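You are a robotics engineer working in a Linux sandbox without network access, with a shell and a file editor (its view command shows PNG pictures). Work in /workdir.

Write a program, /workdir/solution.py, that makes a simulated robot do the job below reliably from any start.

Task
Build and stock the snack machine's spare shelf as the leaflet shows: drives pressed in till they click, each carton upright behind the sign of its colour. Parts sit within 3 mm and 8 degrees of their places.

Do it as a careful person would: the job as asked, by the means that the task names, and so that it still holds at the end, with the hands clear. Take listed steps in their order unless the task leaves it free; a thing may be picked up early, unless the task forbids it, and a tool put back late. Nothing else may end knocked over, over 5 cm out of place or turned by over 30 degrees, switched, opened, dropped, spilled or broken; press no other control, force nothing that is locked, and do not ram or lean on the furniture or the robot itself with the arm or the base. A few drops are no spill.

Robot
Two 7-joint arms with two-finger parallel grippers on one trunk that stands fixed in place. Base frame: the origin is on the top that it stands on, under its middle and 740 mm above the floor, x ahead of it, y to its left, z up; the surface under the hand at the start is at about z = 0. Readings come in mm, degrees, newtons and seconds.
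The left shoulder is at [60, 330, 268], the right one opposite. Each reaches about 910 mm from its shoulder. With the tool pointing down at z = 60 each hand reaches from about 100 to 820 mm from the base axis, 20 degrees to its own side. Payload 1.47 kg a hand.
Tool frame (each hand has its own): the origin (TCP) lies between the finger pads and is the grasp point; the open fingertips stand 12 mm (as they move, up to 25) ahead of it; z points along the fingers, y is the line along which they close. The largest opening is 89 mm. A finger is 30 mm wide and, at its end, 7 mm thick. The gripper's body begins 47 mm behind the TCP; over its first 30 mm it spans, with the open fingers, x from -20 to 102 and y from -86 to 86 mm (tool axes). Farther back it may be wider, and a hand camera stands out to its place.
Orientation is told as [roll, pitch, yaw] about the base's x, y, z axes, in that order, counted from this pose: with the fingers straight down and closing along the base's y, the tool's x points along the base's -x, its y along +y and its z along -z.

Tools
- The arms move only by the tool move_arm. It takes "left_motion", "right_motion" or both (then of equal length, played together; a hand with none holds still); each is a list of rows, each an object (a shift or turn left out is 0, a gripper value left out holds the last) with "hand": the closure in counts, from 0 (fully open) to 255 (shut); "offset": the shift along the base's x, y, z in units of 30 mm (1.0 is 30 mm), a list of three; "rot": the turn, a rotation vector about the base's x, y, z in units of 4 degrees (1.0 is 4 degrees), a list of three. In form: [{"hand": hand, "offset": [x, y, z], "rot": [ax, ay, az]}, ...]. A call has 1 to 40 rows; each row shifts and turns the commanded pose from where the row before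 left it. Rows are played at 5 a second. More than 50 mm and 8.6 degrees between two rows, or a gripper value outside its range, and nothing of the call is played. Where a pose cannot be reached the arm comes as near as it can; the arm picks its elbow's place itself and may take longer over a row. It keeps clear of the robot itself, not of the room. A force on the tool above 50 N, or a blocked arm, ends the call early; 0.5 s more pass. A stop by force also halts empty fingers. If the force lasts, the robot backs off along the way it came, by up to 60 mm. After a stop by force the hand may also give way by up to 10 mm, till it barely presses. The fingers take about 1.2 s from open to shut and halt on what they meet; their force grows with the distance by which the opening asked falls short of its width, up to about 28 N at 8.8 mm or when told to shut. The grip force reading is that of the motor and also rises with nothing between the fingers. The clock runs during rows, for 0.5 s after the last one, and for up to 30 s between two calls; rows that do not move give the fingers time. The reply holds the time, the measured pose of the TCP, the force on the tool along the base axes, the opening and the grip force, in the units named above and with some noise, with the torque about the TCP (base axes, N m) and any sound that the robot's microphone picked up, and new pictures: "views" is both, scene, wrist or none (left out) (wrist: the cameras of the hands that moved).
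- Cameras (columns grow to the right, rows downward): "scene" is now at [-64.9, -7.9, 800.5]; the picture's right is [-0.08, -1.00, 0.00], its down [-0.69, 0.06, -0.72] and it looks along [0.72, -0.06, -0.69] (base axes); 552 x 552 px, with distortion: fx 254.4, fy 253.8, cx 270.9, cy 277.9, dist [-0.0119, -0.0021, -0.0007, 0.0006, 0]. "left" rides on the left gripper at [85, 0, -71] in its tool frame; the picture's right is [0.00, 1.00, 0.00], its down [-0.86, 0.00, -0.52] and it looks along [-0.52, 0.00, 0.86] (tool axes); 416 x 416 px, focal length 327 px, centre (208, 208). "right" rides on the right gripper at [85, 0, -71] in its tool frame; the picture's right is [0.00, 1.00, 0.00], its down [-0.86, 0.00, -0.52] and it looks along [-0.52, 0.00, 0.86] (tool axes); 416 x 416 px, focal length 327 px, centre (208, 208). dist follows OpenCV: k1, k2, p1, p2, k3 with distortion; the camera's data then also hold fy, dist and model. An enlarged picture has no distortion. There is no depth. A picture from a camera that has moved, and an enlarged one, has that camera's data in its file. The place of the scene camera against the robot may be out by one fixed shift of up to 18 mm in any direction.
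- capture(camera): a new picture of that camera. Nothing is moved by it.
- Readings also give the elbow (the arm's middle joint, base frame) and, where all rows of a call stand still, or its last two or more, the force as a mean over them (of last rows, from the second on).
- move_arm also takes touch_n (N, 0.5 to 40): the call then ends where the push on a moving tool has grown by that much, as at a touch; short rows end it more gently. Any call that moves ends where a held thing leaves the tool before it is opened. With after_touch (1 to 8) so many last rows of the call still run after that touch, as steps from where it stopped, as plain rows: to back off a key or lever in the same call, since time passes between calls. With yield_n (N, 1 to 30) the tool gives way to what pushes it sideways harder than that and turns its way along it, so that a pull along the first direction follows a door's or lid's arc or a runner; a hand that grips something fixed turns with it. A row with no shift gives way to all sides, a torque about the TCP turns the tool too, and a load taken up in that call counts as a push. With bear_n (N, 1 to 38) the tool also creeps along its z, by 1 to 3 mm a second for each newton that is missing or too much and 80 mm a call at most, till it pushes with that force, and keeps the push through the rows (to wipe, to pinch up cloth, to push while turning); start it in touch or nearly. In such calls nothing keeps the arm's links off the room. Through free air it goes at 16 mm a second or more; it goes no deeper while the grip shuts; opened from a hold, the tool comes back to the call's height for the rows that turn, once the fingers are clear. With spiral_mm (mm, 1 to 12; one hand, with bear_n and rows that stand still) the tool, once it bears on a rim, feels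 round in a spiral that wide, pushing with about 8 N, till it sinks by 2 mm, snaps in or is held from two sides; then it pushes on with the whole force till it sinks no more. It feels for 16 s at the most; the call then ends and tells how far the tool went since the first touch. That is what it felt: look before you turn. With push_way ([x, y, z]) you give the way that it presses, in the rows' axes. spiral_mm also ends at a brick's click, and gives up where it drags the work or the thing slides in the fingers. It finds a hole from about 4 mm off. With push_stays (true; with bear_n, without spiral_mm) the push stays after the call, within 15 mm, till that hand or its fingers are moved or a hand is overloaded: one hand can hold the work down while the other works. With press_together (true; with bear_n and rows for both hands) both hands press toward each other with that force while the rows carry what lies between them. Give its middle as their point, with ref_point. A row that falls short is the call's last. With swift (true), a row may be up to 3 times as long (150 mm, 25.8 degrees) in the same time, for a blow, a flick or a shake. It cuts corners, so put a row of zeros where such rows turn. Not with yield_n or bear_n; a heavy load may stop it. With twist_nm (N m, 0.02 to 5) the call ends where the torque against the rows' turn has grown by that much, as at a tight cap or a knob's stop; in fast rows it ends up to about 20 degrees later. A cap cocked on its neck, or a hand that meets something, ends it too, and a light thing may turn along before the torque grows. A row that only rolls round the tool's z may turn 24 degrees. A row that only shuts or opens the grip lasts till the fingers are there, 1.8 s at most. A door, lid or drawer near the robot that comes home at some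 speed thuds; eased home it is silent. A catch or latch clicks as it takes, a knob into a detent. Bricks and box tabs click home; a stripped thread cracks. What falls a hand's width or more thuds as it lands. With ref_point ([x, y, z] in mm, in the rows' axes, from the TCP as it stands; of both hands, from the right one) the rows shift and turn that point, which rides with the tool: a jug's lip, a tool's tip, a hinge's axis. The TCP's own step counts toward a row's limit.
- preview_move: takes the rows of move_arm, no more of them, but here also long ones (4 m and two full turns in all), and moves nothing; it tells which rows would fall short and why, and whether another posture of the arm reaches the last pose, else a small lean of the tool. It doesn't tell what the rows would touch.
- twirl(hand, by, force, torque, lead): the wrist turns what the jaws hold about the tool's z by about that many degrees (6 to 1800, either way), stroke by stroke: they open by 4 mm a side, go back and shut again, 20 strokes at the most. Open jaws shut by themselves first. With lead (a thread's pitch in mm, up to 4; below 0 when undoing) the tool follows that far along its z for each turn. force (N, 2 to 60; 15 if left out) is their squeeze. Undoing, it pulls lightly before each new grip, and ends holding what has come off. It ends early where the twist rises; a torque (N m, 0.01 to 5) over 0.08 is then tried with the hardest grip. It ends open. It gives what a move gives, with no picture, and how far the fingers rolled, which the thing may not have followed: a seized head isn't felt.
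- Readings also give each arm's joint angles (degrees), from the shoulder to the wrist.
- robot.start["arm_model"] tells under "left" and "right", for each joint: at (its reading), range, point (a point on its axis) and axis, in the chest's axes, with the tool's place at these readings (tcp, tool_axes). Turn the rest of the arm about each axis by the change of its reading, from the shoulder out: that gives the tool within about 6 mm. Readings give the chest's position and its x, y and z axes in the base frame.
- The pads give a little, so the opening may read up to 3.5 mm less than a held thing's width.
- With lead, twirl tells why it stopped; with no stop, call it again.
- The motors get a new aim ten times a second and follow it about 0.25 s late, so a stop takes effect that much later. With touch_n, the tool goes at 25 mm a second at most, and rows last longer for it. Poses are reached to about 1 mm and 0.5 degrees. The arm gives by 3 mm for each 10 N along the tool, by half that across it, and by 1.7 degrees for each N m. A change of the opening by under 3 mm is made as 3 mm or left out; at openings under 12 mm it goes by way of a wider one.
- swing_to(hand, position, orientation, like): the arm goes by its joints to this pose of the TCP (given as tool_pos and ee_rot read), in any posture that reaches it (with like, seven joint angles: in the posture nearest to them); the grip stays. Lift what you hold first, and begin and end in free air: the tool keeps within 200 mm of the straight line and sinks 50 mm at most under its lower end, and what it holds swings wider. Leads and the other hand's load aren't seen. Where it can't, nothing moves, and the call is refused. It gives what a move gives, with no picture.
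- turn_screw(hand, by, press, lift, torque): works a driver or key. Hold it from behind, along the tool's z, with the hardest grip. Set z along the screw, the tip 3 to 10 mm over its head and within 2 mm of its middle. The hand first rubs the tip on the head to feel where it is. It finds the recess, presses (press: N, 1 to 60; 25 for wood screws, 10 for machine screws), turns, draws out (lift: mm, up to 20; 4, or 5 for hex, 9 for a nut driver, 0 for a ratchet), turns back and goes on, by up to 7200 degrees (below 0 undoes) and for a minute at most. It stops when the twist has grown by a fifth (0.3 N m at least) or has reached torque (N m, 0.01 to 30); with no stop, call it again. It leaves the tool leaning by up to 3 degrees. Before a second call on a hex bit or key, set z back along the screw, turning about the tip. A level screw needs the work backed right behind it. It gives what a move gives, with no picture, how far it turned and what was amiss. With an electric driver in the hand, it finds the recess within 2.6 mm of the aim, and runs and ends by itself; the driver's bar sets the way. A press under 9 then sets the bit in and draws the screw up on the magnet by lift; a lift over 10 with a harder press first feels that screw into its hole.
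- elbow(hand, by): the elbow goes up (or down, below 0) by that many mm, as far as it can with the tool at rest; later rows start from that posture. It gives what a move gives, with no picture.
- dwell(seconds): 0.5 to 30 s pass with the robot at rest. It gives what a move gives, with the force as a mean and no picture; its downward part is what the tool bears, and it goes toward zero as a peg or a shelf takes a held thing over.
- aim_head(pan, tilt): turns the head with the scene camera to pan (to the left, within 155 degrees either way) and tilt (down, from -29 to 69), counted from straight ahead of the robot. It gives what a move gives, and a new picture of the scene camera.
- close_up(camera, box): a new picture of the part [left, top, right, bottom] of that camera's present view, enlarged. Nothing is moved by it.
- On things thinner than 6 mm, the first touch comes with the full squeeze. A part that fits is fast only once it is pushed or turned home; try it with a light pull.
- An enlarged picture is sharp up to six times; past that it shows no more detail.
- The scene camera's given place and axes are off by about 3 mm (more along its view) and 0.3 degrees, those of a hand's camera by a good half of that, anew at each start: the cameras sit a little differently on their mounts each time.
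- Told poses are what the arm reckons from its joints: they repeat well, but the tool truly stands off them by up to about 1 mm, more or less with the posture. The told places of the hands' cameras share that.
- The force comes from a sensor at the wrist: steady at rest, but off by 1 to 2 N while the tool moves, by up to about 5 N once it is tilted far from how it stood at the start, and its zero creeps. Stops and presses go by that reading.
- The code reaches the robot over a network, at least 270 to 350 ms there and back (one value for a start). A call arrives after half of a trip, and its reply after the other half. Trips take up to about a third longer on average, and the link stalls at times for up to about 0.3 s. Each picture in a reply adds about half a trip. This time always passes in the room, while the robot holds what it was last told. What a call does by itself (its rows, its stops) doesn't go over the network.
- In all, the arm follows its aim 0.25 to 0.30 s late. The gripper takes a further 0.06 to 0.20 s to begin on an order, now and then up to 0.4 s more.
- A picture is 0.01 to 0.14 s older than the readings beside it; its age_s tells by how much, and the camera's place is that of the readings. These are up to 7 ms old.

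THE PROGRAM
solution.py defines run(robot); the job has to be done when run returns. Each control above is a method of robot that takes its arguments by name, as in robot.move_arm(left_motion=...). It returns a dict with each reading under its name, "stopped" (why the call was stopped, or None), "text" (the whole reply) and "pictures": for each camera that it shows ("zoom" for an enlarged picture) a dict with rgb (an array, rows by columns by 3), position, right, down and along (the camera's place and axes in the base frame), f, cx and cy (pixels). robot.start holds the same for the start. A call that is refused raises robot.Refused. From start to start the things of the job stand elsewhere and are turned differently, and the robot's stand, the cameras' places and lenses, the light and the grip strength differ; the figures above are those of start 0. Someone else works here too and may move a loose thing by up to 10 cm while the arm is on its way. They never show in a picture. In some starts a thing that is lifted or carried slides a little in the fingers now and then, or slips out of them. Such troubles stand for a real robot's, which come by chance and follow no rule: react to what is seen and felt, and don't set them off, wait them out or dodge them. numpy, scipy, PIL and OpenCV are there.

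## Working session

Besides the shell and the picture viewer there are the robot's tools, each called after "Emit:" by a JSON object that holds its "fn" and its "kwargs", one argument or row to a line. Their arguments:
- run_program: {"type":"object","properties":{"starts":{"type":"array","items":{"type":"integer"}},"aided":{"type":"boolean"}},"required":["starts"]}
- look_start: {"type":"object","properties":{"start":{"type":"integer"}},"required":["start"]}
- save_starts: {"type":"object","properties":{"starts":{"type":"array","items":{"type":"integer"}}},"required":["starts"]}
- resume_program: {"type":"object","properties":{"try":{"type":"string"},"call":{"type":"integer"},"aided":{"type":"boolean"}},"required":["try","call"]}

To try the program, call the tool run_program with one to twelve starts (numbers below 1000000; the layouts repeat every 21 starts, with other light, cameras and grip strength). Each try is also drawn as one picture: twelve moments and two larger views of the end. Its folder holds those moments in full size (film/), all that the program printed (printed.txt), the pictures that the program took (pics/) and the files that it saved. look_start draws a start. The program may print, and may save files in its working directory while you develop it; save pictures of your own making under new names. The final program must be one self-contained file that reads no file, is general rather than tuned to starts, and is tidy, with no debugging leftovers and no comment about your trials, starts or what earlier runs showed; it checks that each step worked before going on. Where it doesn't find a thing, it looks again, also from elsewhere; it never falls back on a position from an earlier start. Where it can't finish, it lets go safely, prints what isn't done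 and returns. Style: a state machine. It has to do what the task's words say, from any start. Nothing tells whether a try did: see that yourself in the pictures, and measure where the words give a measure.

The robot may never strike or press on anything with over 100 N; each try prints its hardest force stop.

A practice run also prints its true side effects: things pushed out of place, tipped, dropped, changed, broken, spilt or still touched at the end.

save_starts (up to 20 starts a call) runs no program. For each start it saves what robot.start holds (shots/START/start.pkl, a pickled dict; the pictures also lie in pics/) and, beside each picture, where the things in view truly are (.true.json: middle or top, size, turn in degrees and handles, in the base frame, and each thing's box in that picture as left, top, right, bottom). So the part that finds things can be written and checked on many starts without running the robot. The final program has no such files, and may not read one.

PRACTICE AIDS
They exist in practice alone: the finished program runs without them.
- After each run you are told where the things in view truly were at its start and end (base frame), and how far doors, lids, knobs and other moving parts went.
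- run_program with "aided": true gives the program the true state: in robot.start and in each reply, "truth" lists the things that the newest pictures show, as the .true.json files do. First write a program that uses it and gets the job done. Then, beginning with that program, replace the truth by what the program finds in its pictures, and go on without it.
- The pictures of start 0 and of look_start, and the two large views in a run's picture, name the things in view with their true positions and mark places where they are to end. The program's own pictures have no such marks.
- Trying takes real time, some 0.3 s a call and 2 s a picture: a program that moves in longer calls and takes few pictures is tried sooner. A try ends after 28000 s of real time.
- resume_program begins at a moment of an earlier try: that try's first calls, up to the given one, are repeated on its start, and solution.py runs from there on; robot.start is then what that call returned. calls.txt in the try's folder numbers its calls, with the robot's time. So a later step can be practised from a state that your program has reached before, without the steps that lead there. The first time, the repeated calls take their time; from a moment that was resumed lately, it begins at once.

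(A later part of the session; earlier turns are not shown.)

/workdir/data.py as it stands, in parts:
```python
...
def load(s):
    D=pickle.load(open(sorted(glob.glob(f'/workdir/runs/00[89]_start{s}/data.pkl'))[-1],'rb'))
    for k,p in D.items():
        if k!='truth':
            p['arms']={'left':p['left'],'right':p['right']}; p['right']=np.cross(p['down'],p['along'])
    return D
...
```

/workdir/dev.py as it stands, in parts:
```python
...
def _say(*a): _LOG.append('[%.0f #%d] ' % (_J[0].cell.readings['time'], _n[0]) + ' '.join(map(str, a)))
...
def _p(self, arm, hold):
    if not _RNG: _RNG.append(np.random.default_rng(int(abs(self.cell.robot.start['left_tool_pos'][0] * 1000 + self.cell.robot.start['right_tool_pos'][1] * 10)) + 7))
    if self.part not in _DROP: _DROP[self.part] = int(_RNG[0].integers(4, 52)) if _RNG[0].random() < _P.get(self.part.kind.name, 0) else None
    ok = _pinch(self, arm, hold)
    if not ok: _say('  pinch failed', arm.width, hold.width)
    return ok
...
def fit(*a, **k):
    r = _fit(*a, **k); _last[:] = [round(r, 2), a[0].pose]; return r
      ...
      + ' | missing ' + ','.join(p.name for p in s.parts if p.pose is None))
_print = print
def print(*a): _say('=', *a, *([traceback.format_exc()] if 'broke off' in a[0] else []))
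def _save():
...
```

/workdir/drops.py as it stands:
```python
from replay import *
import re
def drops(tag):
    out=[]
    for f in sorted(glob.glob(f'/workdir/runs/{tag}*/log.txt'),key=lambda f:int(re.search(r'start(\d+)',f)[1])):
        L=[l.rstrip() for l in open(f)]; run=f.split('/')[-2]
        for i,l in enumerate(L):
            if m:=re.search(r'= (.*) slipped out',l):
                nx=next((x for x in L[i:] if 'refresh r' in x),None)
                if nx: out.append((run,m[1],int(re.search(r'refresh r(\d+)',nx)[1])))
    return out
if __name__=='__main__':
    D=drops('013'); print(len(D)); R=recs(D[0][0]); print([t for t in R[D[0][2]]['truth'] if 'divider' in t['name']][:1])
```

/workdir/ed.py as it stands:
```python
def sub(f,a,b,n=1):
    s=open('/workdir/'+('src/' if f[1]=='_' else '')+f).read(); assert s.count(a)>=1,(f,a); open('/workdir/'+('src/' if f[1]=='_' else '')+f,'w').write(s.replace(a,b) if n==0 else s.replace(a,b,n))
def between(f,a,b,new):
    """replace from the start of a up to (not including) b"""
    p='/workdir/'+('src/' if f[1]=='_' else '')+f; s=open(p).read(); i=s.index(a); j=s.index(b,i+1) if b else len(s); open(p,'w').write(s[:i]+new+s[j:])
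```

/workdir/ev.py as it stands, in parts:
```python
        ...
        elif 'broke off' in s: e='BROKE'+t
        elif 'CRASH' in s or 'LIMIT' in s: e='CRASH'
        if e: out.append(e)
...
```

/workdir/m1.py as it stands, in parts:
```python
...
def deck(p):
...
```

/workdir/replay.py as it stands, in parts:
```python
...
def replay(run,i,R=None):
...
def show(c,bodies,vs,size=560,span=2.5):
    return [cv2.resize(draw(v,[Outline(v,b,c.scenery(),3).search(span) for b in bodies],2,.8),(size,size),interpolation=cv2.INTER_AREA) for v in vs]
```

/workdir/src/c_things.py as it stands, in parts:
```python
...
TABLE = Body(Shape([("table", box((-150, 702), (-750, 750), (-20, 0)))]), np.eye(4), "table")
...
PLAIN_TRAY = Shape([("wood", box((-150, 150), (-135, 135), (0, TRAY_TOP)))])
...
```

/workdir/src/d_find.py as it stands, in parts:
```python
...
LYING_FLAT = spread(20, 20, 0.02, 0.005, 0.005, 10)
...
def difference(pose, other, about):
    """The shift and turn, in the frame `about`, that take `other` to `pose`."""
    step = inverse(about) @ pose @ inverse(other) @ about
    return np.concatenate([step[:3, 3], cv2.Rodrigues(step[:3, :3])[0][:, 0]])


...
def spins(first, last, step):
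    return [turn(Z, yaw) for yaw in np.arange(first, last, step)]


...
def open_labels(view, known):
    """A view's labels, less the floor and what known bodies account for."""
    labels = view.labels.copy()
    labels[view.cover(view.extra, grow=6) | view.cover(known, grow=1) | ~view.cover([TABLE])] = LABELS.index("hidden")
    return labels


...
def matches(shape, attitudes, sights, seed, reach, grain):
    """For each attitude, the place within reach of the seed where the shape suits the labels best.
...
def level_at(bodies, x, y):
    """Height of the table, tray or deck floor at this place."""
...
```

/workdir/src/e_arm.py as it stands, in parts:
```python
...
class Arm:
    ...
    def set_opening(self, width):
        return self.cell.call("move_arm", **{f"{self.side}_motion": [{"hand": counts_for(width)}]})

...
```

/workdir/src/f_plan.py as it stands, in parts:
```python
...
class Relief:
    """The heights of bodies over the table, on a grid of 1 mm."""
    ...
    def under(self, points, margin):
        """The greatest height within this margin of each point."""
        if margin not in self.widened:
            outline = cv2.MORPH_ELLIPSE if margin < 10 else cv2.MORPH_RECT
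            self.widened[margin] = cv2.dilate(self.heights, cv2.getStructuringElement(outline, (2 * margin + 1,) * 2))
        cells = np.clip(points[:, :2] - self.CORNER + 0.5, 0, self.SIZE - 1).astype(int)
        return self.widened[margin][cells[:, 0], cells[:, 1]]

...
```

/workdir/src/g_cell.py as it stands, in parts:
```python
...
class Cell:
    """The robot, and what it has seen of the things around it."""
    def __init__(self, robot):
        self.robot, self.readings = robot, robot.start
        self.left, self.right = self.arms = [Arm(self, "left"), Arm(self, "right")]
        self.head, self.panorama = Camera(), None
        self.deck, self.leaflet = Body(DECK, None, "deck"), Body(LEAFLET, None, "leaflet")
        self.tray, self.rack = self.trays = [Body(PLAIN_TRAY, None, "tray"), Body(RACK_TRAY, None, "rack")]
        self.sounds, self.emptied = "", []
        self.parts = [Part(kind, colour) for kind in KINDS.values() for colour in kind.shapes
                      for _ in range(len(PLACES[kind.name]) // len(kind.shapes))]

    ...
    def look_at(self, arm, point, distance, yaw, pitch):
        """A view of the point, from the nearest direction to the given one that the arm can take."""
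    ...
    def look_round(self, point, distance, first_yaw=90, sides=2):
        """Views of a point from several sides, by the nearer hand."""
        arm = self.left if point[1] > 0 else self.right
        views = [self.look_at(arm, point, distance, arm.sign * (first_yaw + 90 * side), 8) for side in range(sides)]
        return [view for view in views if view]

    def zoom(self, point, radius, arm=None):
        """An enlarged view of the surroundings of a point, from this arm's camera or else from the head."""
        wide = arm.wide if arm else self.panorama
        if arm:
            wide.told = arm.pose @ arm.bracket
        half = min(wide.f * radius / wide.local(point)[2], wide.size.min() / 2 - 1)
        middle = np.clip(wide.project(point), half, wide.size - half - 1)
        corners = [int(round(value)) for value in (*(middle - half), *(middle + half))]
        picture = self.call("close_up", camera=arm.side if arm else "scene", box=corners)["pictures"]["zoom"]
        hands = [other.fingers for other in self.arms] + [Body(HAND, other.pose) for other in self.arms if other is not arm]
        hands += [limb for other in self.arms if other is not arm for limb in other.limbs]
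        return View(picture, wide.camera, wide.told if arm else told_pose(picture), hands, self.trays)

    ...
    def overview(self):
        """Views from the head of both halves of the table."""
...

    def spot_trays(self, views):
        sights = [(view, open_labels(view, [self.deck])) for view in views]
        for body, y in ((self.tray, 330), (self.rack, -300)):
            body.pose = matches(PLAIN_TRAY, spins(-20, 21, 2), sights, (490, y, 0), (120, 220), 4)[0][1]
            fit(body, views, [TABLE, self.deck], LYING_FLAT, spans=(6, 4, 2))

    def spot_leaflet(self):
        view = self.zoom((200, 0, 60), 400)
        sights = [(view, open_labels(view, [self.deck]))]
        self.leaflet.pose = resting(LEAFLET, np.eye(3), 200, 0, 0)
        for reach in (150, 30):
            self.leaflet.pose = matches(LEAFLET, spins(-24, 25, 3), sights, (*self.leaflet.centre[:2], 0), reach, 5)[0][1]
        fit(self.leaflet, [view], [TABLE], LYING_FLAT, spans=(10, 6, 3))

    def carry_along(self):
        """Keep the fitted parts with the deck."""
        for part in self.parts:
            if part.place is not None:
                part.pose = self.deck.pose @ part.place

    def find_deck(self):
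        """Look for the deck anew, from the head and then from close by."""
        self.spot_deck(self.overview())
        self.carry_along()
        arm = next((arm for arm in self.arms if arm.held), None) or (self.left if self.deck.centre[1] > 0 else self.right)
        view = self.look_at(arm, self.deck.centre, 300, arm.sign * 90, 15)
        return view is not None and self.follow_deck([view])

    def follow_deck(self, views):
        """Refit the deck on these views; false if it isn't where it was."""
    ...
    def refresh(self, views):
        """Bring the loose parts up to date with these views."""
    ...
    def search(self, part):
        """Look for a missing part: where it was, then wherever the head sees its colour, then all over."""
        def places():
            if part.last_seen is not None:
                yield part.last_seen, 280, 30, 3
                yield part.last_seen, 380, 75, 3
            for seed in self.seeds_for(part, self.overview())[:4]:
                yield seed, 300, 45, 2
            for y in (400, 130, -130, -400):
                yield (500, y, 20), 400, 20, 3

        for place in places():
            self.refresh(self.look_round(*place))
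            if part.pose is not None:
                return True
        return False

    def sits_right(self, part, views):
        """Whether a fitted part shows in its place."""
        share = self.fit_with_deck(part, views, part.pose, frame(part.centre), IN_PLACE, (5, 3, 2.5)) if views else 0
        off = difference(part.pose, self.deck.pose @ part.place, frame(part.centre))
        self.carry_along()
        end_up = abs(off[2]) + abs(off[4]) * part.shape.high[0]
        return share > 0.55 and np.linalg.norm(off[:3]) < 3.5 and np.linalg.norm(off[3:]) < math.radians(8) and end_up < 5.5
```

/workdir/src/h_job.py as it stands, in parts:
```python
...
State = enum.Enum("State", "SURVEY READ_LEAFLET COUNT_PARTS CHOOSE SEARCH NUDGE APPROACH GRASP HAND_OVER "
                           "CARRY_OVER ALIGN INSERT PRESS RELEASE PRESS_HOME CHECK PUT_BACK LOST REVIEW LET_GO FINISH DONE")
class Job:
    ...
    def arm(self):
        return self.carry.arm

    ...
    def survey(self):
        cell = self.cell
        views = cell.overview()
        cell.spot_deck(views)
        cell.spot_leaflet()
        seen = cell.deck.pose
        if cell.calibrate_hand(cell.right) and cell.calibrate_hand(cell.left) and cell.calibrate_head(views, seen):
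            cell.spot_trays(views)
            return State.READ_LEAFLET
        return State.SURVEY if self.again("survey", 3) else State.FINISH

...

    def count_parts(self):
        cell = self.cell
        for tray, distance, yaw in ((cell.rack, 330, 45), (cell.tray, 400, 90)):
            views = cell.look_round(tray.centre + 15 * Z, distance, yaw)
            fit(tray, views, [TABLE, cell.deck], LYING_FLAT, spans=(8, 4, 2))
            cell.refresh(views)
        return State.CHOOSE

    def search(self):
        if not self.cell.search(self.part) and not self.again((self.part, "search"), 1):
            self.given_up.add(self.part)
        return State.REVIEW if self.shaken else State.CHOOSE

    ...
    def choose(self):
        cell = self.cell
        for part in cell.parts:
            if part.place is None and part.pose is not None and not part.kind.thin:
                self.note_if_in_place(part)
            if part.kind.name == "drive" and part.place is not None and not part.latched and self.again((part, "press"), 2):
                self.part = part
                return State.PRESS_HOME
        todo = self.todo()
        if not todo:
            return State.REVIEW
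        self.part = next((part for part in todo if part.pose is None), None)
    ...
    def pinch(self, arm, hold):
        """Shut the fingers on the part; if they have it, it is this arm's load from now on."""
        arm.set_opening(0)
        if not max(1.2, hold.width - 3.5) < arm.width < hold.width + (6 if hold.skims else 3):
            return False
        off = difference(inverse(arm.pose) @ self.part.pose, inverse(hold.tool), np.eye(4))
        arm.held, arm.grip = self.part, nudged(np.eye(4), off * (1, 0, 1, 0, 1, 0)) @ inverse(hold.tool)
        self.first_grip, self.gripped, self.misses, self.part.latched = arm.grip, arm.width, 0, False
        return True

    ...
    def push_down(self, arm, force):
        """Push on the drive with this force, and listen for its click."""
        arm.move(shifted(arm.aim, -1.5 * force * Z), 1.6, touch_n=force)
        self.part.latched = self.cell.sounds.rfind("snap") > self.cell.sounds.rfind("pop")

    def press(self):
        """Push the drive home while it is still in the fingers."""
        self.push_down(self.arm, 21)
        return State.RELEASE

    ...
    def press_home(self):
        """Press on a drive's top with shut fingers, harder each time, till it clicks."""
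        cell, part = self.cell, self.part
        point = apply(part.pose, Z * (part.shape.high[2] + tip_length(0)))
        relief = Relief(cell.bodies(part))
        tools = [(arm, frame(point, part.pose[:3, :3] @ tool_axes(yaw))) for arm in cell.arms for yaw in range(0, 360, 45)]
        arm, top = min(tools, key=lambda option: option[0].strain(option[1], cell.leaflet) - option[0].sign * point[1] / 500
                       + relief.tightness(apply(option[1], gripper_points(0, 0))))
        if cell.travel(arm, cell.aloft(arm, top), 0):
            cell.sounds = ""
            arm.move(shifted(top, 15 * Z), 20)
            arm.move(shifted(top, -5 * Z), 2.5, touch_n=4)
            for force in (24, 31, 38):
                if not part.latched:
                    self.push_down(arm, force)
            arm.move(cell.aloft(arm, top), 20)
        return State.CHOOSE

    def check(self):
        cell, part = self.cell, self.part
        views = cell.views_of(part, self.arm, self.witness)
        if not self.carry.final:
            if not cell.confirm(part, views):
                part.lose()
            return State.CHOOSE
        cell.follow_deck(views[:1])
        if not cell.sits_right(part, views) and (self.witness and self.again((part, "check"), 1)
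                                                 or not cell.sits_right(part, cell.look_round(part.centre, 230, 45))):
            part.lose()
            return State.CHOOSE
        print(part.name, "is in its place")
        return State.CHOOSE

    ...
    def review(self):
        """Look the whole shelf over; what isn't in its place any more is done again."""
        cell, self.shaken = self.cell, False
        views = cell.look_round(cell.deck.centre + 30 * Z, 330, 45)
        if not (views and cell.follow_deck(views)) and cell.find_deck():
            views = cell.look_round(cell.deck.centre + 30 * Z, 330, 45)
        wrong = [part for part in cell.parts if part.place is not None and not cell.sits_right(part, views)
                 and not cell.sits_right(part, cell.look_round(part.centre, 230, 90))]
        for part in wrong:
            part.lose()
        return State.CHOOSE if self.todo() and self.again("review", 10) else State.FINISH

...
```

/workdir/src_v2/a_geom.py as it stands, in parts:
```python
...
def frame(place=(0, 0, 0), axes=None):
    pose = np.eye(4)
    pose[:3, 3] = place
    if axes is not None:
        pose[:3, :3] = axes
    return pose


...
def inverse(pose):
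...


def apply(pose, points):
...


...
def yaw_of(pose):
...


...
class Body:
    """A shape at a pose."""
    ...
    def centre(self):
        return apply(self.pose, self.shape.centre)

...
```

```bash
cd /workdir; python3 - <<'E'
from ed import *
between('g_cell.py','    def spot_trays(self, views):','    def spot_leaflet(self):','''    def spot_trays(self, views):
        """The poses in which these views from the head show the plain tray and the rack."""
        sights, poses = [(view, open_labels(view, [self.deck])) for view in views], []
        for tray, y in ((self.tray, 330), (self.rack, -300)):
            body = Body(tray.shape, matches(PLAIN_TRAY, spins(-20, 21, 2), sights, (490, y, 0), (120, 220), 4)[0][1])
            fit(body, views, [TABLE, self.deck], LYING_FLAT, spans=(6, 4, 2))
            poses.append(body.pose)
        return poses

    def inspect(self, tray):
        """Look closely at a tray and at what is on it."""
        views = self.look_round(tray.centre + 15 * Z, *((330, 45) if tray is self.rack else (400, 90)))
        fit(tray, views, [TABLE, self.deck], LYING_FLAT, spans=(8, 4, 2))
        self.refresh(views)

    def follow_trays(self):
        """See from the head whether a tray was pushed; what stood on it has then gone along."""
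        earlier, self.trays_seen = self.trays_seen, self.spot_trays(self.overview())
        for tray, before, now in zip(self.trays, earlier, self.trays_seen):
            move = now @ inverse(before)
            if np.linalg.norm(apply(move, tray.vertices) - tray.vertices, axis=1).max() > 3:
                for part in self.parts:
                    if part.place is None and part.pose is not None and level_at([tray], *part.centre[:2]):
                        part.pose = move @ part.pose
                self.emptied = [move @ slot for slot in self.emptied] if tray is self.rack else self.emptied
                tray.pose = move @ tray.pose
                self.inspect(tray)

''')
sub('g_cell.py','        self.sounds, self.emptied = "", []\n','        self.sounds, self.emptied, self.trays_seen = "", [], None\n')
sub('g_cell.py','''        for place in places():
            self.refresh(self.look_round(*place))
            if part.pose is not None:
                return True
        return False
''','''        self.follow_trays()
        for place in places() if part.pose is None else ():
            self.refresh(self.look_round(*place))
            if part.pose is not None:
                break
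        return part.pose is not None
''')
sub('h_job.py','            cell.spot_trays(views)\n','            cell.tray.pose, cell.rack.pose = cell.trays_seen = cell.spot_trays(views)\n')
between('h_job.py','    def count_parts(self):','    def search(self):','''    def count_parts(self):
        for tray in (self.cell.rack, self.cell.tray):
            self.cell.inspect(tray)
        return State.CHOOSE

''')
sub('h_job.py','''        arm.set_opening(0)
        if not max(1.2, hold.width - 3.5) < arm.width < hold.width + (6 if hold.skims else 3):
            return False
''','''        for opening in (hold.width - 9, 0) if hold.skims else (0,):
            arm.set_opening(opening)
            if not max(1.2, hold.width - 3.5) < arm.width < hold.width + (6 if hold.skims else 3):
                return False
''')
sub('h_job.py','self.push_down(self.arm, 21)','self.push_down(self.arm, 24)')
sub('h_job.py','for force in (24, 31, 38):','for force in (26, 32, 38):')
sub('h_job.py','''        wrong = [part for part in cell.parts if part.place is not None and not cell.sits_right(part, views)
                 and not cell.sits_right(part, cell.look_round(part.centre, 230, 90))]
''','''        wrong = [part for part in cell.parts if part.place is not None and not cell.is_covered(part)
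                 and not cell.sits_right(part, views) and not cell.sits_right(part, cell.look_round(part.centre, 230, 90))]
''')
sub('g_cell.py','    def sits_right(self, part, views):','''    def is_covered(self, part):
        """Whether a loose part lies over much of this one."""
        points = apply(part.pose, part.shape.skin)
        loose = Relief([other for other in self.parts if other.place is None and other.pose is not None])
        return np.mean(loose.under(points, 8) > points[:, 2]) > 0.2

    def sits_right(self, part, views):''')
E
./mk.sh; grep -n "sits_right.*False" runs/020_start30/log.txt | cut -c1-200; cat lib.py | head -30
```

```text
406:[1276 #559]    sits_right r179 red sign False 0.4 off [-0.3  0.8 -0.1 -0.6 -0.1 -0.1] | err [ 1.  -1.9 -0.3] tilt 0 yaw -2.0
409:[1289 #563]    sits_right r182 blue sign False 0.0 off [-0.1  0.1  0.  -0.   0.  -0. ] | err [ 0.9 -1.4 -0.4] tilt 0 yaw -2.0
410:[1299 #567]    sits_right r183 blue sign False 0.35 off [ 1.1 -0.6  0.  -0.2 -0.  -0.1] | err [-0.2 -0.8 -0.4] tilt 0 yaw -2.0
473:[1480 #637]    sits_right r215 guard False 0.15 off [-0.3 -0.4  0.   0.4 -0.3 -1.2] | err [ 0.7  0.6 -0.4] tilt 9 yaw 178.0
474:[1493 #641]    sits_right r216 guard False 0.01 off [ 1.2 -0.5 -0.  -0.1 -0.  -0.3] | err [-0.5  1.2 -0.4] tilt 9 yaw 178.0
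475:[1493 #641]    sits_right r217 red sign False 0.5 off [-0.6  0.8 -0.  -0.2 -0.  -0.2] | err [ 0.8 -1.5 -0.4] tilt 0 yaw -2.0
477:[1503 #645]    sits_right r219 green sign False 0.1 off [-1.4  0.8  0.   0.4  0.1  0.3] | err [ 0.8 -0.9 -0.3] tilt 0 yaw -2.0
529:[1634 #691]    sits_right r250 red sign False 0.45 off [-0.3  0.5 -0.  -0.5 -0.   0. ] | err [ 0.9 -2.  -0.4] tilt 0 yaw -2.0
531:[1645 #695]    sits_right r252 green sign False 0.2 off [-1.6  0.9  0.   0.2  0.   0.1] | err [ 0.8 -1.4 -0.3] tilt 0 yaw -2.0
import glob,os,sys,time,re
exec('\n'.join(open(f).read() for f in sorted(glob.glob(os.path.dirname(os.path.abspath(__file__))+'/src/*.py'))))
import pickle,json
from mont import mont
def draw(view,outlines,scale=2,gamma=1):
    im=cv2.resize(np.clip(255*(view.rgb/255)**gamma,0,255).astype(np.uint8)[:,:,::-1],None,fx=scale,fy=scale,interpolation=cv2.INTER_CUBIC)
    for o in outlines:
        ok=(o.strength>0.15)&(np.linalg.norm(o.found-o.pixels,axis=1)<1.5)
        for p,k in zip(o.pixels,ok):
            q=((p+0.5)*scale-0.5)*16
            cv2.circle(im,(int(q[0]),int(q[1])),16,(0,255,255) if k else (255,0,255),-1,cv2.LINE_AA,4)
    return im
```

```bash
cd /workdir; python3 - <<'E'
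from sheet import *
for i in (179,182,215,219,252):
    c,p,vs,r=replay('020_start30',i)
    pts=apply(p.pose,p.shape.skin); loose=Relief([o for o in c.parts if o.place is None and o.pose is not None])
    print(i,p.name,[round(float(np.mean(loose.under(pts,m)>pts[:,2])),2) for m in (8,15,25)],[(o.name,o.centre) for o in c.parts if o.place is None and o.pose is not None and np.linalg.norm(o.centre-p.centre)<200])
ims=[]
for i in (182,215,219):
    c,p,vs,r=replay('020_start30',i); ims+=show(c,[p]+[o for o in c.parts if o.place is None and o.pose is not None],vs,400)
cv2.imwrite('v/a.png',np.vstack([np.hstack(ims[0::2]),np.hstack(ims[1::2])]))
E
```

```text
179 red sign [0.0, 0.0, 0.28] [('blue carton', array([ 406.2, -174.9,   52. ]))]
182 blue sign [1.0, 1.0, 1.0] [('blue carton', array([ 406.2, -174.9,   52. ]))]
215 guard [0.09, 0.39, 0.66] [('blue sign', array([ 399.8, -198.2,   20.8])), ('green carton', array([ 566.7, -158.3,   53.5]))]
219 green sign [0.0, 0.0, 0.0] [('blue sign', array([ 399.8, -198.2,   20.8])), ('green carton', array([ 566.7, -158.3,   53.5]))]
252 green sign [0.0, 0.0, 0.0] [('blue sign', array([ 399.5, -198.9,   20. ]))]
```

View /workdir/v/a.png

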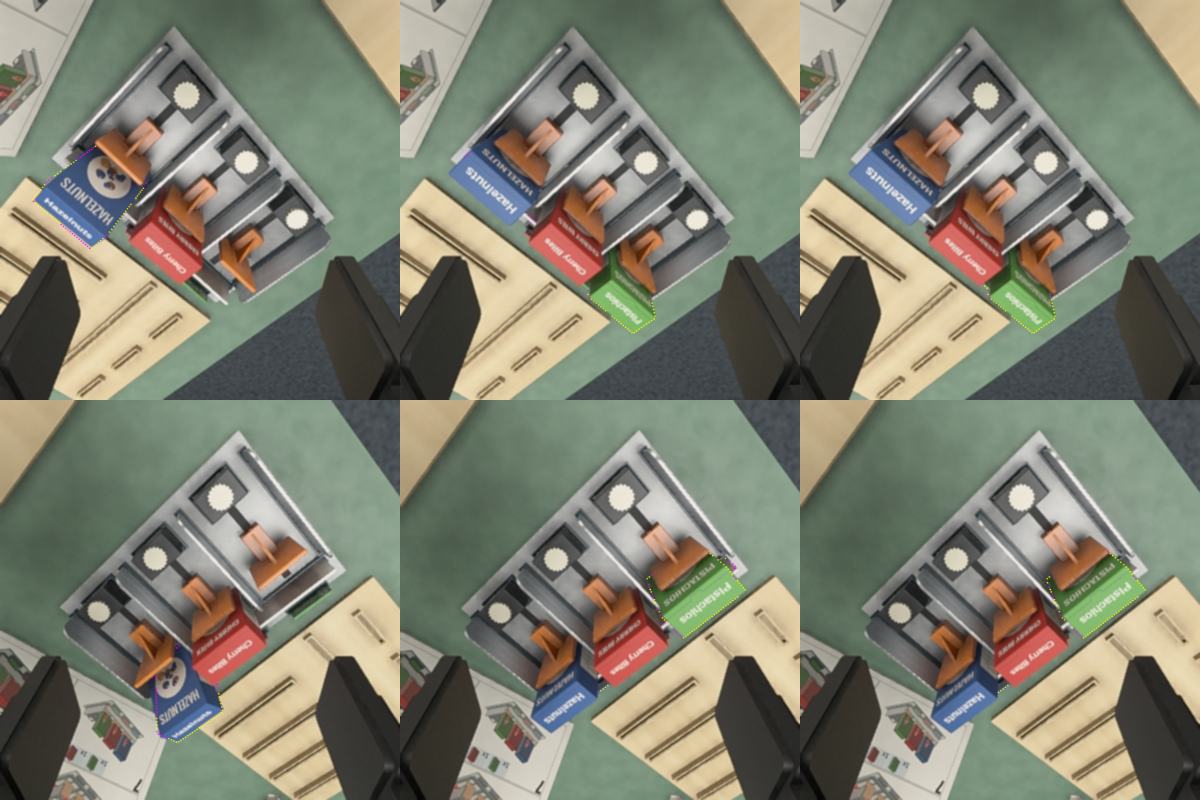

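```bash
cd /workdir; python3 - <<'E'
from ed import *
sub('g_cell.py','loose.under(points, 8) > points[:, 2]) > 0.2','loose.under(points, 15) > points[:, 2]) > 0.2')
sub('g_cell.py','    def zoom(self, point, radius, arm=None):','''    def look_closer(self, part):
        """Views of a fitted part from that side of the deck on which no carton can hide it."""
        yaw = yaw_of(self.deck.pose) + (90 if part.place[1, 3] < -20 else -90)
        arm = self.left if part.centre[1] + 200 * math.sin(math.radians(yaw)) > 0 else self.right
        views = [self.look_at(arm, part.centre, 240, yaw + aside, 8) for aside in (-40, 40)]
        return [view for view in views if view]

    def zoom(self, point, radius, arm=None):''')
sub('h_job.py','cell.sits_right(part, cell.look_round(part.centre, 230, 90))','cell.sits_right(part, cell.look_closer(part))')
sub('h_job.py','cell.sits_right(part, cell.look_round(part.centre, 230, 45))','cell.sits_right(part, cell.look_closer(part))')
sub('h_job.py','if part.place is None and part.pose is not None and not part.kind.thin:','if part.place is None and part.pose is not None and (not part.kind.thin or part in self.given_up):')
sub('dev.py','int(_RNG[0].integers(4, 52))','int(_RNG[0].integers(4, 17) if _RNG[0].random() < .8 else _RNG[0].integers(17, 52))')
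sub('dev.py',"_print = print\n","""_ft = Cell.follow_trays
def _ftr(self):
    b = [t.pose for t in self.trays]; s = self.trays_seen; _ft(self)
    _say('   trays', *[difference(n, o, frame(t.centre))[[0, 1, 5]] * (1, 1, 57) for t, o, n in zip(self.trays, s, self.trays_seen)], 'MOVED' if any(t.pose is not p for t, p in zip(self.trays, b)) else '')
Cell.follow_trays = _ftr
_print = print
""")
sub('ev.py',"        elif 'CRASH' in s","        elif 'MOVED' in s: e='TRAYMOVED'+t\n        elif 'CRASH' in s")
E
python3 - <<'E'
import json,glob
for n in range(21):
    try: t=json.load(open(glob.glob(f'/workdir/shots/{n}/**/*scene.true.json',recursive=True)[0]))
    except Exception as e: print(n,e); continue
    t=t if isinstance(t,list) else t.get('things',t)
    print(n,[(x['name'][:14],[round(v) for v in (x.get('centre') or x.get('top') or x.get('middle'))],x.get('yaw')) for x in t if 'deck' in x['name'] or 'shelf' in x['name']])
E
./mk.sh dev.py; python3 -c "import solution"
```

```text
0 [('snack shelf de', [459, -68, 10], -103.0)]
1 [('snack shelf de', [502, 7, 10], 9.0)]
2 [('snack shelf de', [495, -88, 10], 179.0)]
3 [('snack shelf de', [487, -51, 10], -171.0)]
4 [('snack shelf de', [487, -59, 10], 20.0)]
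5 [('snack shelf de', [490, -72, 10], 94.0)]
6 [('snack shelf de', [471, 27, 10], 0.0)]
7 [('snack shelf de', [524, 31, 10], -81.0)]
8 [('snack shelf de', [483, -34, 10], -3.0)]
9 [('snack shelf de', [489, -113, 10], -2.0)]
10 [('snack shelf de', [458, 25, 10], 94.0)]
11 [('snack shelf de', [532, -21, 10], -86.0)]
12 [('snack shelf de', [532, 13, 10], 5.0)]
13 [('snack shelf de', [439, -75, 10], 87.0)]
14 [('snack shelf de', [589, -77, 10], 99.0)]
15 [('snack shelf de', [501, 171, 10], 4.0)]
16 [('snack shelf de', [495, -71, 10], 85.0)]
17 [('snack shelf de', [453, -64, 10], 90.0)]
18 [('snack shelf de', [506, -93, 10], -7.0)]
19 [('snack shelf de', [471, -99, 10], 12.0)]
20 list index out of range
```

Emit:
{"fn": "run_program", "kwargs": {
  "starts": [44,46,48,50,52,53,55,58],
  "aided": true
}}

```text
start 44: the program ran to its end; ended at 1382 s after 632 calls; force stops 0; side effects: none; picture: runs/021_start44/film.png
truly, at the start (base frame, mm): snack shelf deck middle [495.0, -88.0, 10.0], turned 179.0 degrees; lane divider middle [420.0, -465.0, 32.0], turned 90.0 degrees; lane divider middle [420.0, -405.0, 32.0], turned 90.0 degrees; lane divider middle [420.0, -345.0, 32.0], turned 90.0 degrees; lane divider middle [420.0, -285.0, 32.0], turned 90.0 degrees; front guard middle [540.0, -375.0, 25.0], turned 90.0 degrees; blue lane sign middle [600.0, -290.0, 22.0], turned 90.0 degrees; red lane sign middle [600.0, -460.0, 22.0], turned 90.0 degrees; green lane sign middle [600.0, -375.0, 22.0], turned 90.0 degrees; orange snack pusher middle [606.0, 53.0, 31.0], turned -16.0 degrees; blue snack carton middle [395.0, 320.0, 56.0], turned 90.0 degrees; orange snack pusher middle [479.0, 245.0, 39.0], turned 84.0 degrees; red snack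 carton middle [411.0, 135.0, 56.0], turned 45.0 degrees; orange snack pusher middle [686.0, 329.0, 20.0], turned 89.0 degrees; green snack carton middle [399.0, 228.0, 56.0], turned -22.0 degrees; lane drive middle [590.0, 150.0, 28.0], turned 90.0 degrees
truly, at the end (base frame, mm): snack shelf deck middle [495.0, -88.0, 10.0], turned 179.0 degrees; lane divider middle [537.0, -102.0, 31.0], turned -1.0 degrees; lane divider middle [452.0, -100.0, 31.0], turned 179.0 degrees; lane divider middle [622.0, -103.0, 31.0], turned 179.0 degrees; lane divider middle [367.0, -99.0, 31.0], turned -1.0 degrees; front guard middle [496.0, -25.0, 24.0], turned -1.0 degrees; blue lane sign middle [581.0, -1.0, 21.0], turned -1.0 degrees; red lane sign middle [496.0, 0.0, 21.0], turned 179.0 degrees; green lane sign middle [411.0, 2.0, 21.0], turned 179.0 degrees; orange snack pusher middle [495.0, -86.0, 38.0], turned 179.0 degrees; blue snack carton middle [579.0, -50.0, 55.0], turned 179.0 degrees; orange snack pusher middle [409.0, -84.0, 38.0], turned 179.0 degrees; red snack carton middle [494.0, -49.0, 55.0], turned 179.0 degrees; orange snack pusher middle [580.0, -88.0, 38.0], turned 179.0 degrees; green snack carton middle [411.0, -48.0, 55.0], turned -1.0 degrees; lane drive middle [579.0, -153.0, 27.0], turned 179.0 degrees
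[1374 #631] = the shelf is built and stocked {'GRASP': 24, 'LOST': 5, 'SEARCH': 5, 'PUT_BACK': 1}

start 46: the program ran to its end; ended at 1584 s after 738 calls; force stops 0; side effects: none; picture: runs/021_start46/film.png
truly, at the start (base frame, mm): snack shelf deck middle [487.0, -59.0, 10.0], turned 20.0 degrees; lane divider middle [420.0, -465.0, 32.0], turned 90.0 degrees; lane divider middle [420.0, -405.0, 32.0], turned 90.0 degrees; lane divider middle [420.0, -345.0, 32.0], turned 90.0 degrees; lane divider middle [420.0, -285.0, 32.0], turned 90.0 degrees; front guard middle [540.0, -375.0, 25.0], turned 90.0 degrees; blue lane sign middle [600.0, -290.0, 22.0], turned 90.0 degrees; red lane sign middle [600.0, -460.0, 22.0], turned 90.0 degrees; green lane sign middle [600.0, -375.0, 22.0], turned 90.0 degrees; orange snack pusher middle [504.0, 150.0, 39.0], turned 90.0 degrees; blue snack carton middle [395.0, 320.0, 56.0], turned 90.0 degrees; orange snack pusher middle [504.0, 235.0, 39.0], turned 90.0 degrees; red snack carton middle [395.0, 150.0, 56.0], turned 90.0 degrees; orange snack pusher middle [475.0, 356.0, 39.0], turned -160.0 degrees; green snack carton middle [395.0, 235.0, 56.0], turned 90.0 degrees; lane drive middle [599.0, 167.0, 23.0], turned -9.0 degrees
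truly, at the end (base frame, mm): snack shelf deck middle [487.0, -59.0, 10.0], turned 20.0 degrees; lane divider middle [523.0, -32.0, 31.0], turned 20.0 degrees; lane divider middle [363.0, -91.0, 31.0], turned -160.0 degrees; lane divider middle [602.0, -3.0, 31.0], turned 20.0 degrees; lane divider middle [443.0, -61.0, 31.0], turned -160.0 degrees; front guard middle [509.0, -118.0, 24.0], turned -160.0 degrees; blue lane sign middle [438.0, -170.0, 21.0], turned 20.0 degrees; red lane sign middle [518.0, -142.0, 21.0], turned 20.0 degrees; green lane sign middle [597.0, -112.0, 21.0], turned 20.0 degrees; orange snack pusher middle [488.0, -61.0, 38.0], turned 20.0 degrees; blue snack carton middle [420.0, -125.0, 55.0], turned 20.0 degrees; orange snack pusher middle [408.0, -91.0, 38.0], turned 19.0 degrees; red snack carton middle [501.0, -95.0, 55.0], turned -160.0 degrees; orange snack pusher middle [568.0, -32.0, 38.0], turned 20.0 degrees; green snack carton middle [580.0, -67.0, 55.0], turned 21.0 degrees; lane drive middle [545.0, 30.0, 27.0], turned -160.0 degrees
[1578 #737] = the shelf is built and stocked {'GRASP': 27, 'LOST': 6, 'PUT_BACK': 1, 'SEARCH': 8, 'NUDGE': 1}

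start 48: the program ran to its end; ended at 1411 s after 652 calls; force stops 0; side effects: none; picture: runs/021_start48/film.png
truly, at the start (base frame, mm): snack shelf deck middle [471.0, 27.0, 10.0], turned 0.0 degrees; lane divider middle [420.0, -365.0, 32.0], turned 90.0 degrees; lane divider middle [420.0, -305.0, 32.0], turned 90.0 degrees; lane divider middle [420.0, -245.0, 32.0], turned 90.0 degrees; lane divider middle [420.0, -185.0, 32.0], turned 90.0 degrees; front guard middle [540.0, -275.0, 25.0], turned 90.0 degrees; blue lane sign middle [600.0, -190.0, 22.0], turned 90.0 degrees; red lane sign middle [600.0, -360.0, 22.0], turned 90.0 degrees; green lane sign middle [600.0, -275.0, 22.0], turned 90.0 degrees; orange snack pusher middle [464.0, 276.0, 39.0], turned 176.0 degrees; blue snack carton middle [385.0, 407.0, 56.0], turned 90.0 degrees; orange snack pusher middle [437.0, 449.0, 39.0], turned 82.0 degrees; red snack carton middle [385.0, 237.0, 56.0], turned 90.0 degrees; orange snack pusher middle [467.0, 345.0, 39.0], turned -69.0 degrees; green snack carton middle [385.0, 322.0, 56.0], turned 90.0 degrees; lane drive middle [580.0, 236.0, 28.0], turned 90.0 degrees
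truly, at the end (base frame, mm): snack shelf deck middle [471.0, 26.0, 10.0], turned 0.0 degrees; lane divider middle [429.0, 40.0, 31.0], turned -180.0 degrees; lane divider middle [344.0, 39.0, 31.0], turned 0.0 degrees; lane divider middle [599.0, 41.0, 31.0], turned 0.0 degrees; lane divider middle [514.0, 40.0, 31.0], turned 0.0 degrees; front guard middle [472.0, -37.0, 24.0], turned 0.0 degrees; blue lane sign middle [387.0, -62.0, 21.0], turned 180.0 degrees; red lane sign middle [471.0, -62.0, 21.0], turned 0.0 degrees; green lane sign middle [557.0, -61.0, 21.0], turned 1.0 degrees; orange snack pusher middle [556.0, 24.0, 38.0], turned 0.0 degrees; blue snack carton middle [387.0, -14.0, 55.0], turned -180.0 degrees; orange snack pusher middle [471.0, 24.0, 38.0], turned 1.0 degrees; red snack carton middle [470.0, -13.0, 55.0], turned 1.0 degrees; orange snack pusher middle [385.0, 24.0, 38.0], turned 0.0 degrees; green snack carton middle [557.0, -13.0, 55.0], turned -180.0 degrees; lane drive middle [386.0, 90.0, 27.0], turned -179.0 degrees
[1404 #651] = the shelf is built and stocked {'GRASP': 24, 'LOST': 6, 'SEARCH': 6, 'PUT_BACK': 1}

start 50: the program ran to its end; ended at 1623 s after 730 calls; force stops 0; side effects: none; picture: runs/021_start50/film.png
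truly, at the start (base frame, mm): snack shelf deck middle [483.0, -34.0, 10.0], turned -3.0 degrees; lane divider middle [420.0, -415.0, 32.0], turned 90.0 degrees; lane divider middle [420.0, -355.0, 32.0], turned 90.0 degrees; lane divider middle [420.0, -295.0, 32.0], turned 90.0 degrees; lane divider middle [420.0, -235.0, 32.0], turned 90.0 degrees; front guard middle [540.0, -325.0, 25.0], turned 90.0 degrees; blue lane sign middle [600.0, -240.0, 22.0], turned 90.0 degrees; red lane sign middle [600.0, -410.0, 22.0], turned 90.0 degrees; green lane sign middle [600.0, -325.0, 22.0], turned 90.0 degrees; orange snack pusher middle [457.0, 177.0, 39.0], turned 32.0 degrees; blue snack carton middle [395.0, 370.0, 56.0], turned 90.0 degrees; orange snack pusher middle [505.0, 285.0, 39.0], turned 90.0 degrees; red snack carton middle [395.0, 200.0, 56.0], turned 90.0 degrees; orange snack pusher middle [462.0, 412.0, 39.0], turned -120.0 degrees; green snack carton middle [395.0, 285.0, 56.0], turned 90.0 degrees; lane drive middle [575.0, 217.0, 23.0], turned -169.0 degrees
truly, at the end (base frame, mm): snack shelf deck middle [483.0, -34.0, 10.0], turned -2.0 degrees; lane divider middle [356.0, -14.0, 31.0], turned 177.0 degrees; lane divider middle [440.0, -19.0, 31.0], turned -2.0 degrees; lane divider middle [370.0, -153.0, 2.0], turned -101.0 degrees; lane divider middle [611.0, -26.0, 31.0], turned -2.0 degrees; front guard middle [480.0, -96.0, 24.0], turned 178.0 degrees; blue lane sign middle [394.0, -117.0, 21.0], turned -2.0 degrees; red lane sign middle [480.0, -121.0, 21.0], turned -2.0 degrees; green lane sign middle [564.0, -125.0, 21.0], turned -2.0 degrees; orange snack pusher middle [483.0, -36.0, 38.0], turned -2.0 degrees; blue snack carton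 middle [398.0, -69.0, 55.0], turned 178.0 degrees; orange snack pusher middle [568.0, -39.0, 38.0], turned -2.0 degrees; red snack carton middle [479.0, -73.0, 55.0], turned -3.0 degrees; orange snack pusher middle [398.0, -33.0, 38.0], turned -1.0 degrees; green snack carton middle [565.0, -77.0, 55.0], turned -2.0 degrees; lane drive middle [401.0, 34.0, 27.0], turned 178.0 degrees
[1614 #728] = not done: divider is not in its place {'GRASP': 23, 'SEARCH': 13, 'LOST': 5, 'NUDGE': 5}

start 52: the program ran to its end; ended at 1555 s after 687 calls; force stops 0; side effects: none; picture: runs/021_start52/film.png
truly, at the start (base frame, mm): snack shelf deck middle [458.0, 25.0, 10.0], turned 94.0 degrees; lane divider middle [420.0, -365.0, 32.0], turned 90.0 degrees; lane divider middle [420.0, -305.0, 32.0], turned 90.0 degrees; lane divider middle [420.0, -245.0, 32.0], turned 90.0 degrees; lane divider middle [420.0, -185.0, 32.0], turned 90.0 degrees; front guard middle [540.0, -275.0, 25.0], turned 90.0 degrees; blue lane sign middle [600.0, -190.0, 22.0], turned 90.0 degrees; red lane sign middle [600.0, -360.0, 22.0], turned 90.0 degrees; green lane sign middle [600.0, -275.0, 22.0], turned 90.0 degrees; orange snack pusher middle [519.0, 218.0, 39.0], turned 16.0 degrees; blue snack carton middle [395.0, 420.0, 56.0], turned 90.0 degrees; orange snack pusher middle [505.0, 335.0, 39.0], turned 90.0 degrees; red snack carton middle [395.0, 250.0, 56.0], turned 90.0 degrees; orange snack pusher middle [505.0, 420.0, 39.0], turned 90.0 degrees; green snack carton middle [395.0, 335.0, 56.0], turned 90.0 degrees; lane drive middle [590.0, 250.0, 28.0], turned 90.0 degrees
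truly, at the end (base frame, mm): snack shelf deck middle [458.0, 25.0, 10.0], turned 94.0 degrees; lane divider middle [436.0, 149.0, 31.0], turned -86.0 degrees; lane divider middle [443.0, 67.0, 31.0], turned 94.0 degrees; lane divider middle [448.0, -18.0, 31.0], turned -86.0 degrees; lane divider middle [455.0, -103.0, 31.0], turned 94.0 degrees; front guard middle [539.0, -275.0, 25.0], turned 90.0 degrees; blue lane sign middle [552.0, -54.0, 21.0], turned 94.0 degrees; red lane sign middle [546.0, 31.0, 21.0], turned 94.0 degrees; green lane sign middle [540.0, 116.0, 21.0], turned -86.0 degrees; orange snack pusher middle [461.0, 25.0, 38.0], turned 94.0 degrees; blue snack carton middle [504.0, -56.0, 55.0], turned 94.0 degrees; orange snack pusher middle [466.0, -60.0, 38.0], turned 94.0 degrees; red snack carton middle [497.0, 27.0, 55.0], turned 94.0 degrees; orange snack pusher middle [455.0, 110.0, 38.0], turned 94.0 degrees; green snack carton middle [491.0, 112.0, 55.0], turned 94.0 degrees; lane drive middle [400.0, -64.0, 27.0], turned 94.0 degrees
[1545 #685] = not done: guard is not in its place {'GRASP': 22, 'LOST': 5, 'SEARCH': 6}

start 53: the program ran to its end; ended at 2607 s after 1017 calls; force stops 0; side effects: none; picture: runs/021_start53/film.png
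truly, at the start (base frame, mm): snack shelf deck middle [532.0, -21.0, 10.0], turned -86.0 degrees; lane divider middle [420.0, -415.0, 32.0], turned 90.0 degrees; lane divider middle [420.0, -355.0, 32.0], turned 90.0 degrees; lane divider middle [420.0, -295.0, 32.0], turned 90.0 degrees; lane divider middle [420.0, -235.0, 32.0], turned 90.0 degrees; front guard middle [540.0, -325.0, 25.0], turned 90.0 degrees; blue lane sign middle [600.0, -240.0, 22.0], turned 90.0 degrees; red lane sign middle [600.0, -410.0, 22.0], turned 90.0 degrees; green lane sign middle [600.0, -325.0, 22.0], turned 90.0 degrees; orange snack pusher middle [536.0, 213.0, 39.0], turned 87.0 degrees; blue snack carton middle [409.0, 385.0, 56.0], turned 1.0 degrees; orange snack pusher middle [505.0, 285.0, 39.0], turned 90.0 degrees; red snack carton middle [395.0, 200.0, 56.0], turned 90.0 degrees; orange snack pusher middle [445.0, 310.0, 39.0], turned 87.0 degrees; green snack carton middle [395.0, 285.0, 56.0], turned 90.0 degrees; lane drive middle [592.0, 217.0, 23.0], turned -177.0 degrees
truly, at the end (base frame, mm): snack shelf deck middle [532.0, -21.0, 10.0], turned -86.0 degrees; lane divider middle [554.0, -147.0, 31.0], turned 95.0 degrees; lane divider middle [535.0, 107.0, 31.0], turned 94.0 degrees; lane divider middle [542.0, 22.0, 31.0], turned 94.0 degrees; lane divider middle [548.0, -61.0, 31.0], turned 94.0 degrees; front guard middle [526.0, -326.0, 25.0], turned 91.0 degrees; blue lane sign middle [552.0, -174.0, 2.0], turned 179.0 degrees; red lane sign middle [515.0, -238.0, 22.0], turned 91.0 degrees; green lane sign middle [449.0, -112.0, 21.0], turned 94.0 degrees; orange snack pusher middle [536.0, -106.0, 38.0], turned -87.0 degrees; blue snack carton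 middle [409.0, 385.0, 56.0], turned 1.0 degrees; orange snack pusher middle [529.0, -22.0, 38.0], turned -86.0 degrees; red snack carton middle [395.0, 200.0, 56.0], turned 90.0 degrees; orange snack pusher middle [523.0, 63.0, 38.0], turned -85.0 degrees; green snack carton middle [528.0, 230.0, 23.0], turned -120.0 degrees; lane drive middle [602.0, -101.0, 27.0], turned -85.0 degrees
[2606 #1017] = DEV TIME LIMIT {'GRASP': 25, 'LOST': 6, 'SEARCH': 21, 'NUDGE': 3}

start 55: the program ran to its end; ended at 1308 s after 602 calls; force stops 0; side effects: none; picture: runs/021_start55/film.png
truly, at the start (base frame, mm): snack shelf deck middle [439.0, -75.0, 10.0], turned 87.0 degrees; lane divider middle [420.0, -465.0, 32.0], turned 90.0 degrees; lane divider middle [420.0, -405.0, 32.0], turned 90.0 degrees; lane divider middle [420.0, -345.0, 32.0], turned 90.0 degrees; lane divider middle [420.0, -285.0, 32.0], turned 90.0 degrees; front guard middle [540.0, -375.0, 25.0], turned 90.0 degrees; blue lane sign middle [600.0, -290.0, 22.0], turned 90.0 degrees; red lane sign middle [600.0, -460.0, 22.0], turned 90.0 degrees; green lane sign middle [600.0, -375.0, 22.0], turned 90.0 degrees; orange snack pusher middle [619.0, 10.0, 31.0], turned 17.0 degrees; blue snack carton middle [395.0, 320.0, 56.0], turned 90.0 degrees; orange snack pusher middle [503.0, 308.0, 39.0], turned 125.0 degrees; red snack carton middle [395.0, 150.0, 56.0], turned 90.0 degrees; orange snack pusher middle [657.0, 250.0, 36.0], turned -119.0 degrees; green snack carton middle [395.0, 235.0, 56.0], turned 90.0 degrees; lane drive middle [607.0, 167.0, 23.0], turned -1.0 degrees
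truly, at the end (base frame, mm): snack shelf deck middle [439.0, -75.0, 10.0], turned 87.0 degrees; lane divider middle [418.0, -202.0, 31.0], turned -94.0 degrees; lane divider middle [429.0, -32.0, 31.0], turned -93.0 degrees; lane divider middle [424.0, -117.0, 31.0], turned 87.0 degrees; lane divider middle [433.0, 55.0, 31.0], turned -93.0 degrees; front guard middle [504.0, -79.0, 24.0], turned 87.0 degrees; blue lane sign middle [522.0, -166.0, 21.0], turned 86.0 degrees; red lane sign middle [527.0, -81.0, 21.0], turned 86.0 degrees; green lane sign middle [532.0, 5.0, 21.0], turned 86.0 degrees; orange snack pusher middle [436.0, -161.0, 38.0], turned 86.0 degrees; blue snack carton middle [473.0, -163.0, 55.0], turned 87.0 degrees; orange snack pusher middle [446.0, 9.0, 38.0], turned 87.0 degrees; red snack carton middle [478.0, -77.0, 55.0], turned 87.0 degrees; orange snack pusher middle [441.0, -76.0, 38.0], turned 87.0 degrees; green snack carton middle [484.0, 8.0, 55.0], turned -93.0 degrees; lane drive middle [375.0, -72.0, 27.0], turned -93.0 degrees
[1302 #601] = the shelf is built and stocked {'GRASP': 22, 'SEARCH': 4, 'LOST': 2}

start 58: the program ran to its end; ended at 1290 s after 592 calls; force stops 0; side effects: none; picture: runs/021_start58/film.png
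truly, at the start (base frame, mm): snack shelf deck middle [495.0, -71.0, 10.0], turned 85.0 degrees; lane divider middle [420.0, -465.0, 32.0], turned 90.0 degrees; lane divider middle [420.0, -405.0, 32.0], turned 90.0 degrees; lane divider middle [420.0, -345.0, 32.0], turned 90.0 degrees; lane divider middle [420.0, -285.0, 32.0], turned 90.0 degrees; front guard middle [540.0, -375.0, 25.0], turned 90.0 degrees; blue lane sign middle [600.0, -290.0, 22.0], turned 90.0 degrees; red lane sign middle [600.0, -460.0, 22.0], turned 90.0 degrees; green lane sign middle [600.0, -375.0, 22.0], turned 90.0 degrees; orange snack pusher middle [505.0, 150.0, 39.0], turned 90.0 degrees; blue snack carton middle [395.0, 320.0, 56.0], turned 90.0 degrees; orange snack pusher middle [505.0, 235.0, 39.0], turned 90.0 degrees; red snack carton middle [411.0, 147.0, 56.0], turned -160.0 degrees; orange snack pusher middle [475.0, 312.0, 39.0], turned -108.0 degrees; green snack carton middle [395.0, 235.0, 56.0], turned 90.0 degrees; lane drive middle [590.0, 150.0, 28.0], turned 90.0 degrees
truly, at the end (base frame, mm): snack shelf deck middle [495.0, -71.0, 10.0], turned 85.0 degrees; lane divider middle [486.0, -27.0, 31.0], turned 85.0 degrees; lane divider middle [472.0, -197.0, 31.0], turned 85.0 degrees; lane divider middle [493.0, 58.0, 31.0], turned -95.0 degrees; lane divider middle [479.0, -112.0, 31.0], turned -95.0 degrees; front guard middle [558.0, -77.0, 24.0], turned 85.0 degrees; blue lane sign middle [575.0, -163.0, 21.0], turned 85.0 degrees; red lane sign middle [583.0, -79.0, 21.0], turned 86.0 degrees; orange snack pusher middle [497.0, -71.0, 38.0], turned 85.0 degrees; blue snack carton middle [527.0, -158.0, 55.0], turned 85.0 degrees; orange snack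 pusher middle [505.0, 13.0, 38.0], turned 85.0 degrees; red snack carton middle [535.0, -74.0, 55.0], turned 85.0 degrees; orange snack pusher middle [490.0, -156.0, 38.0], turned 85.0 degrees; green snack carton middle [542.0, 11.0, 55.0], turned 89.0 degrees; lane drive middle [439.0, 19.0, 27.0], turned 85.0 degrees; lane drive middle [424.0, -150.0, 27.0], turned -95.0 degrees
[1279 #590] = the shelf is built and stocked {'GRASP': 22, 'LOST': 5, 'SEARCH': 6, 'NUDGE': 1}
```

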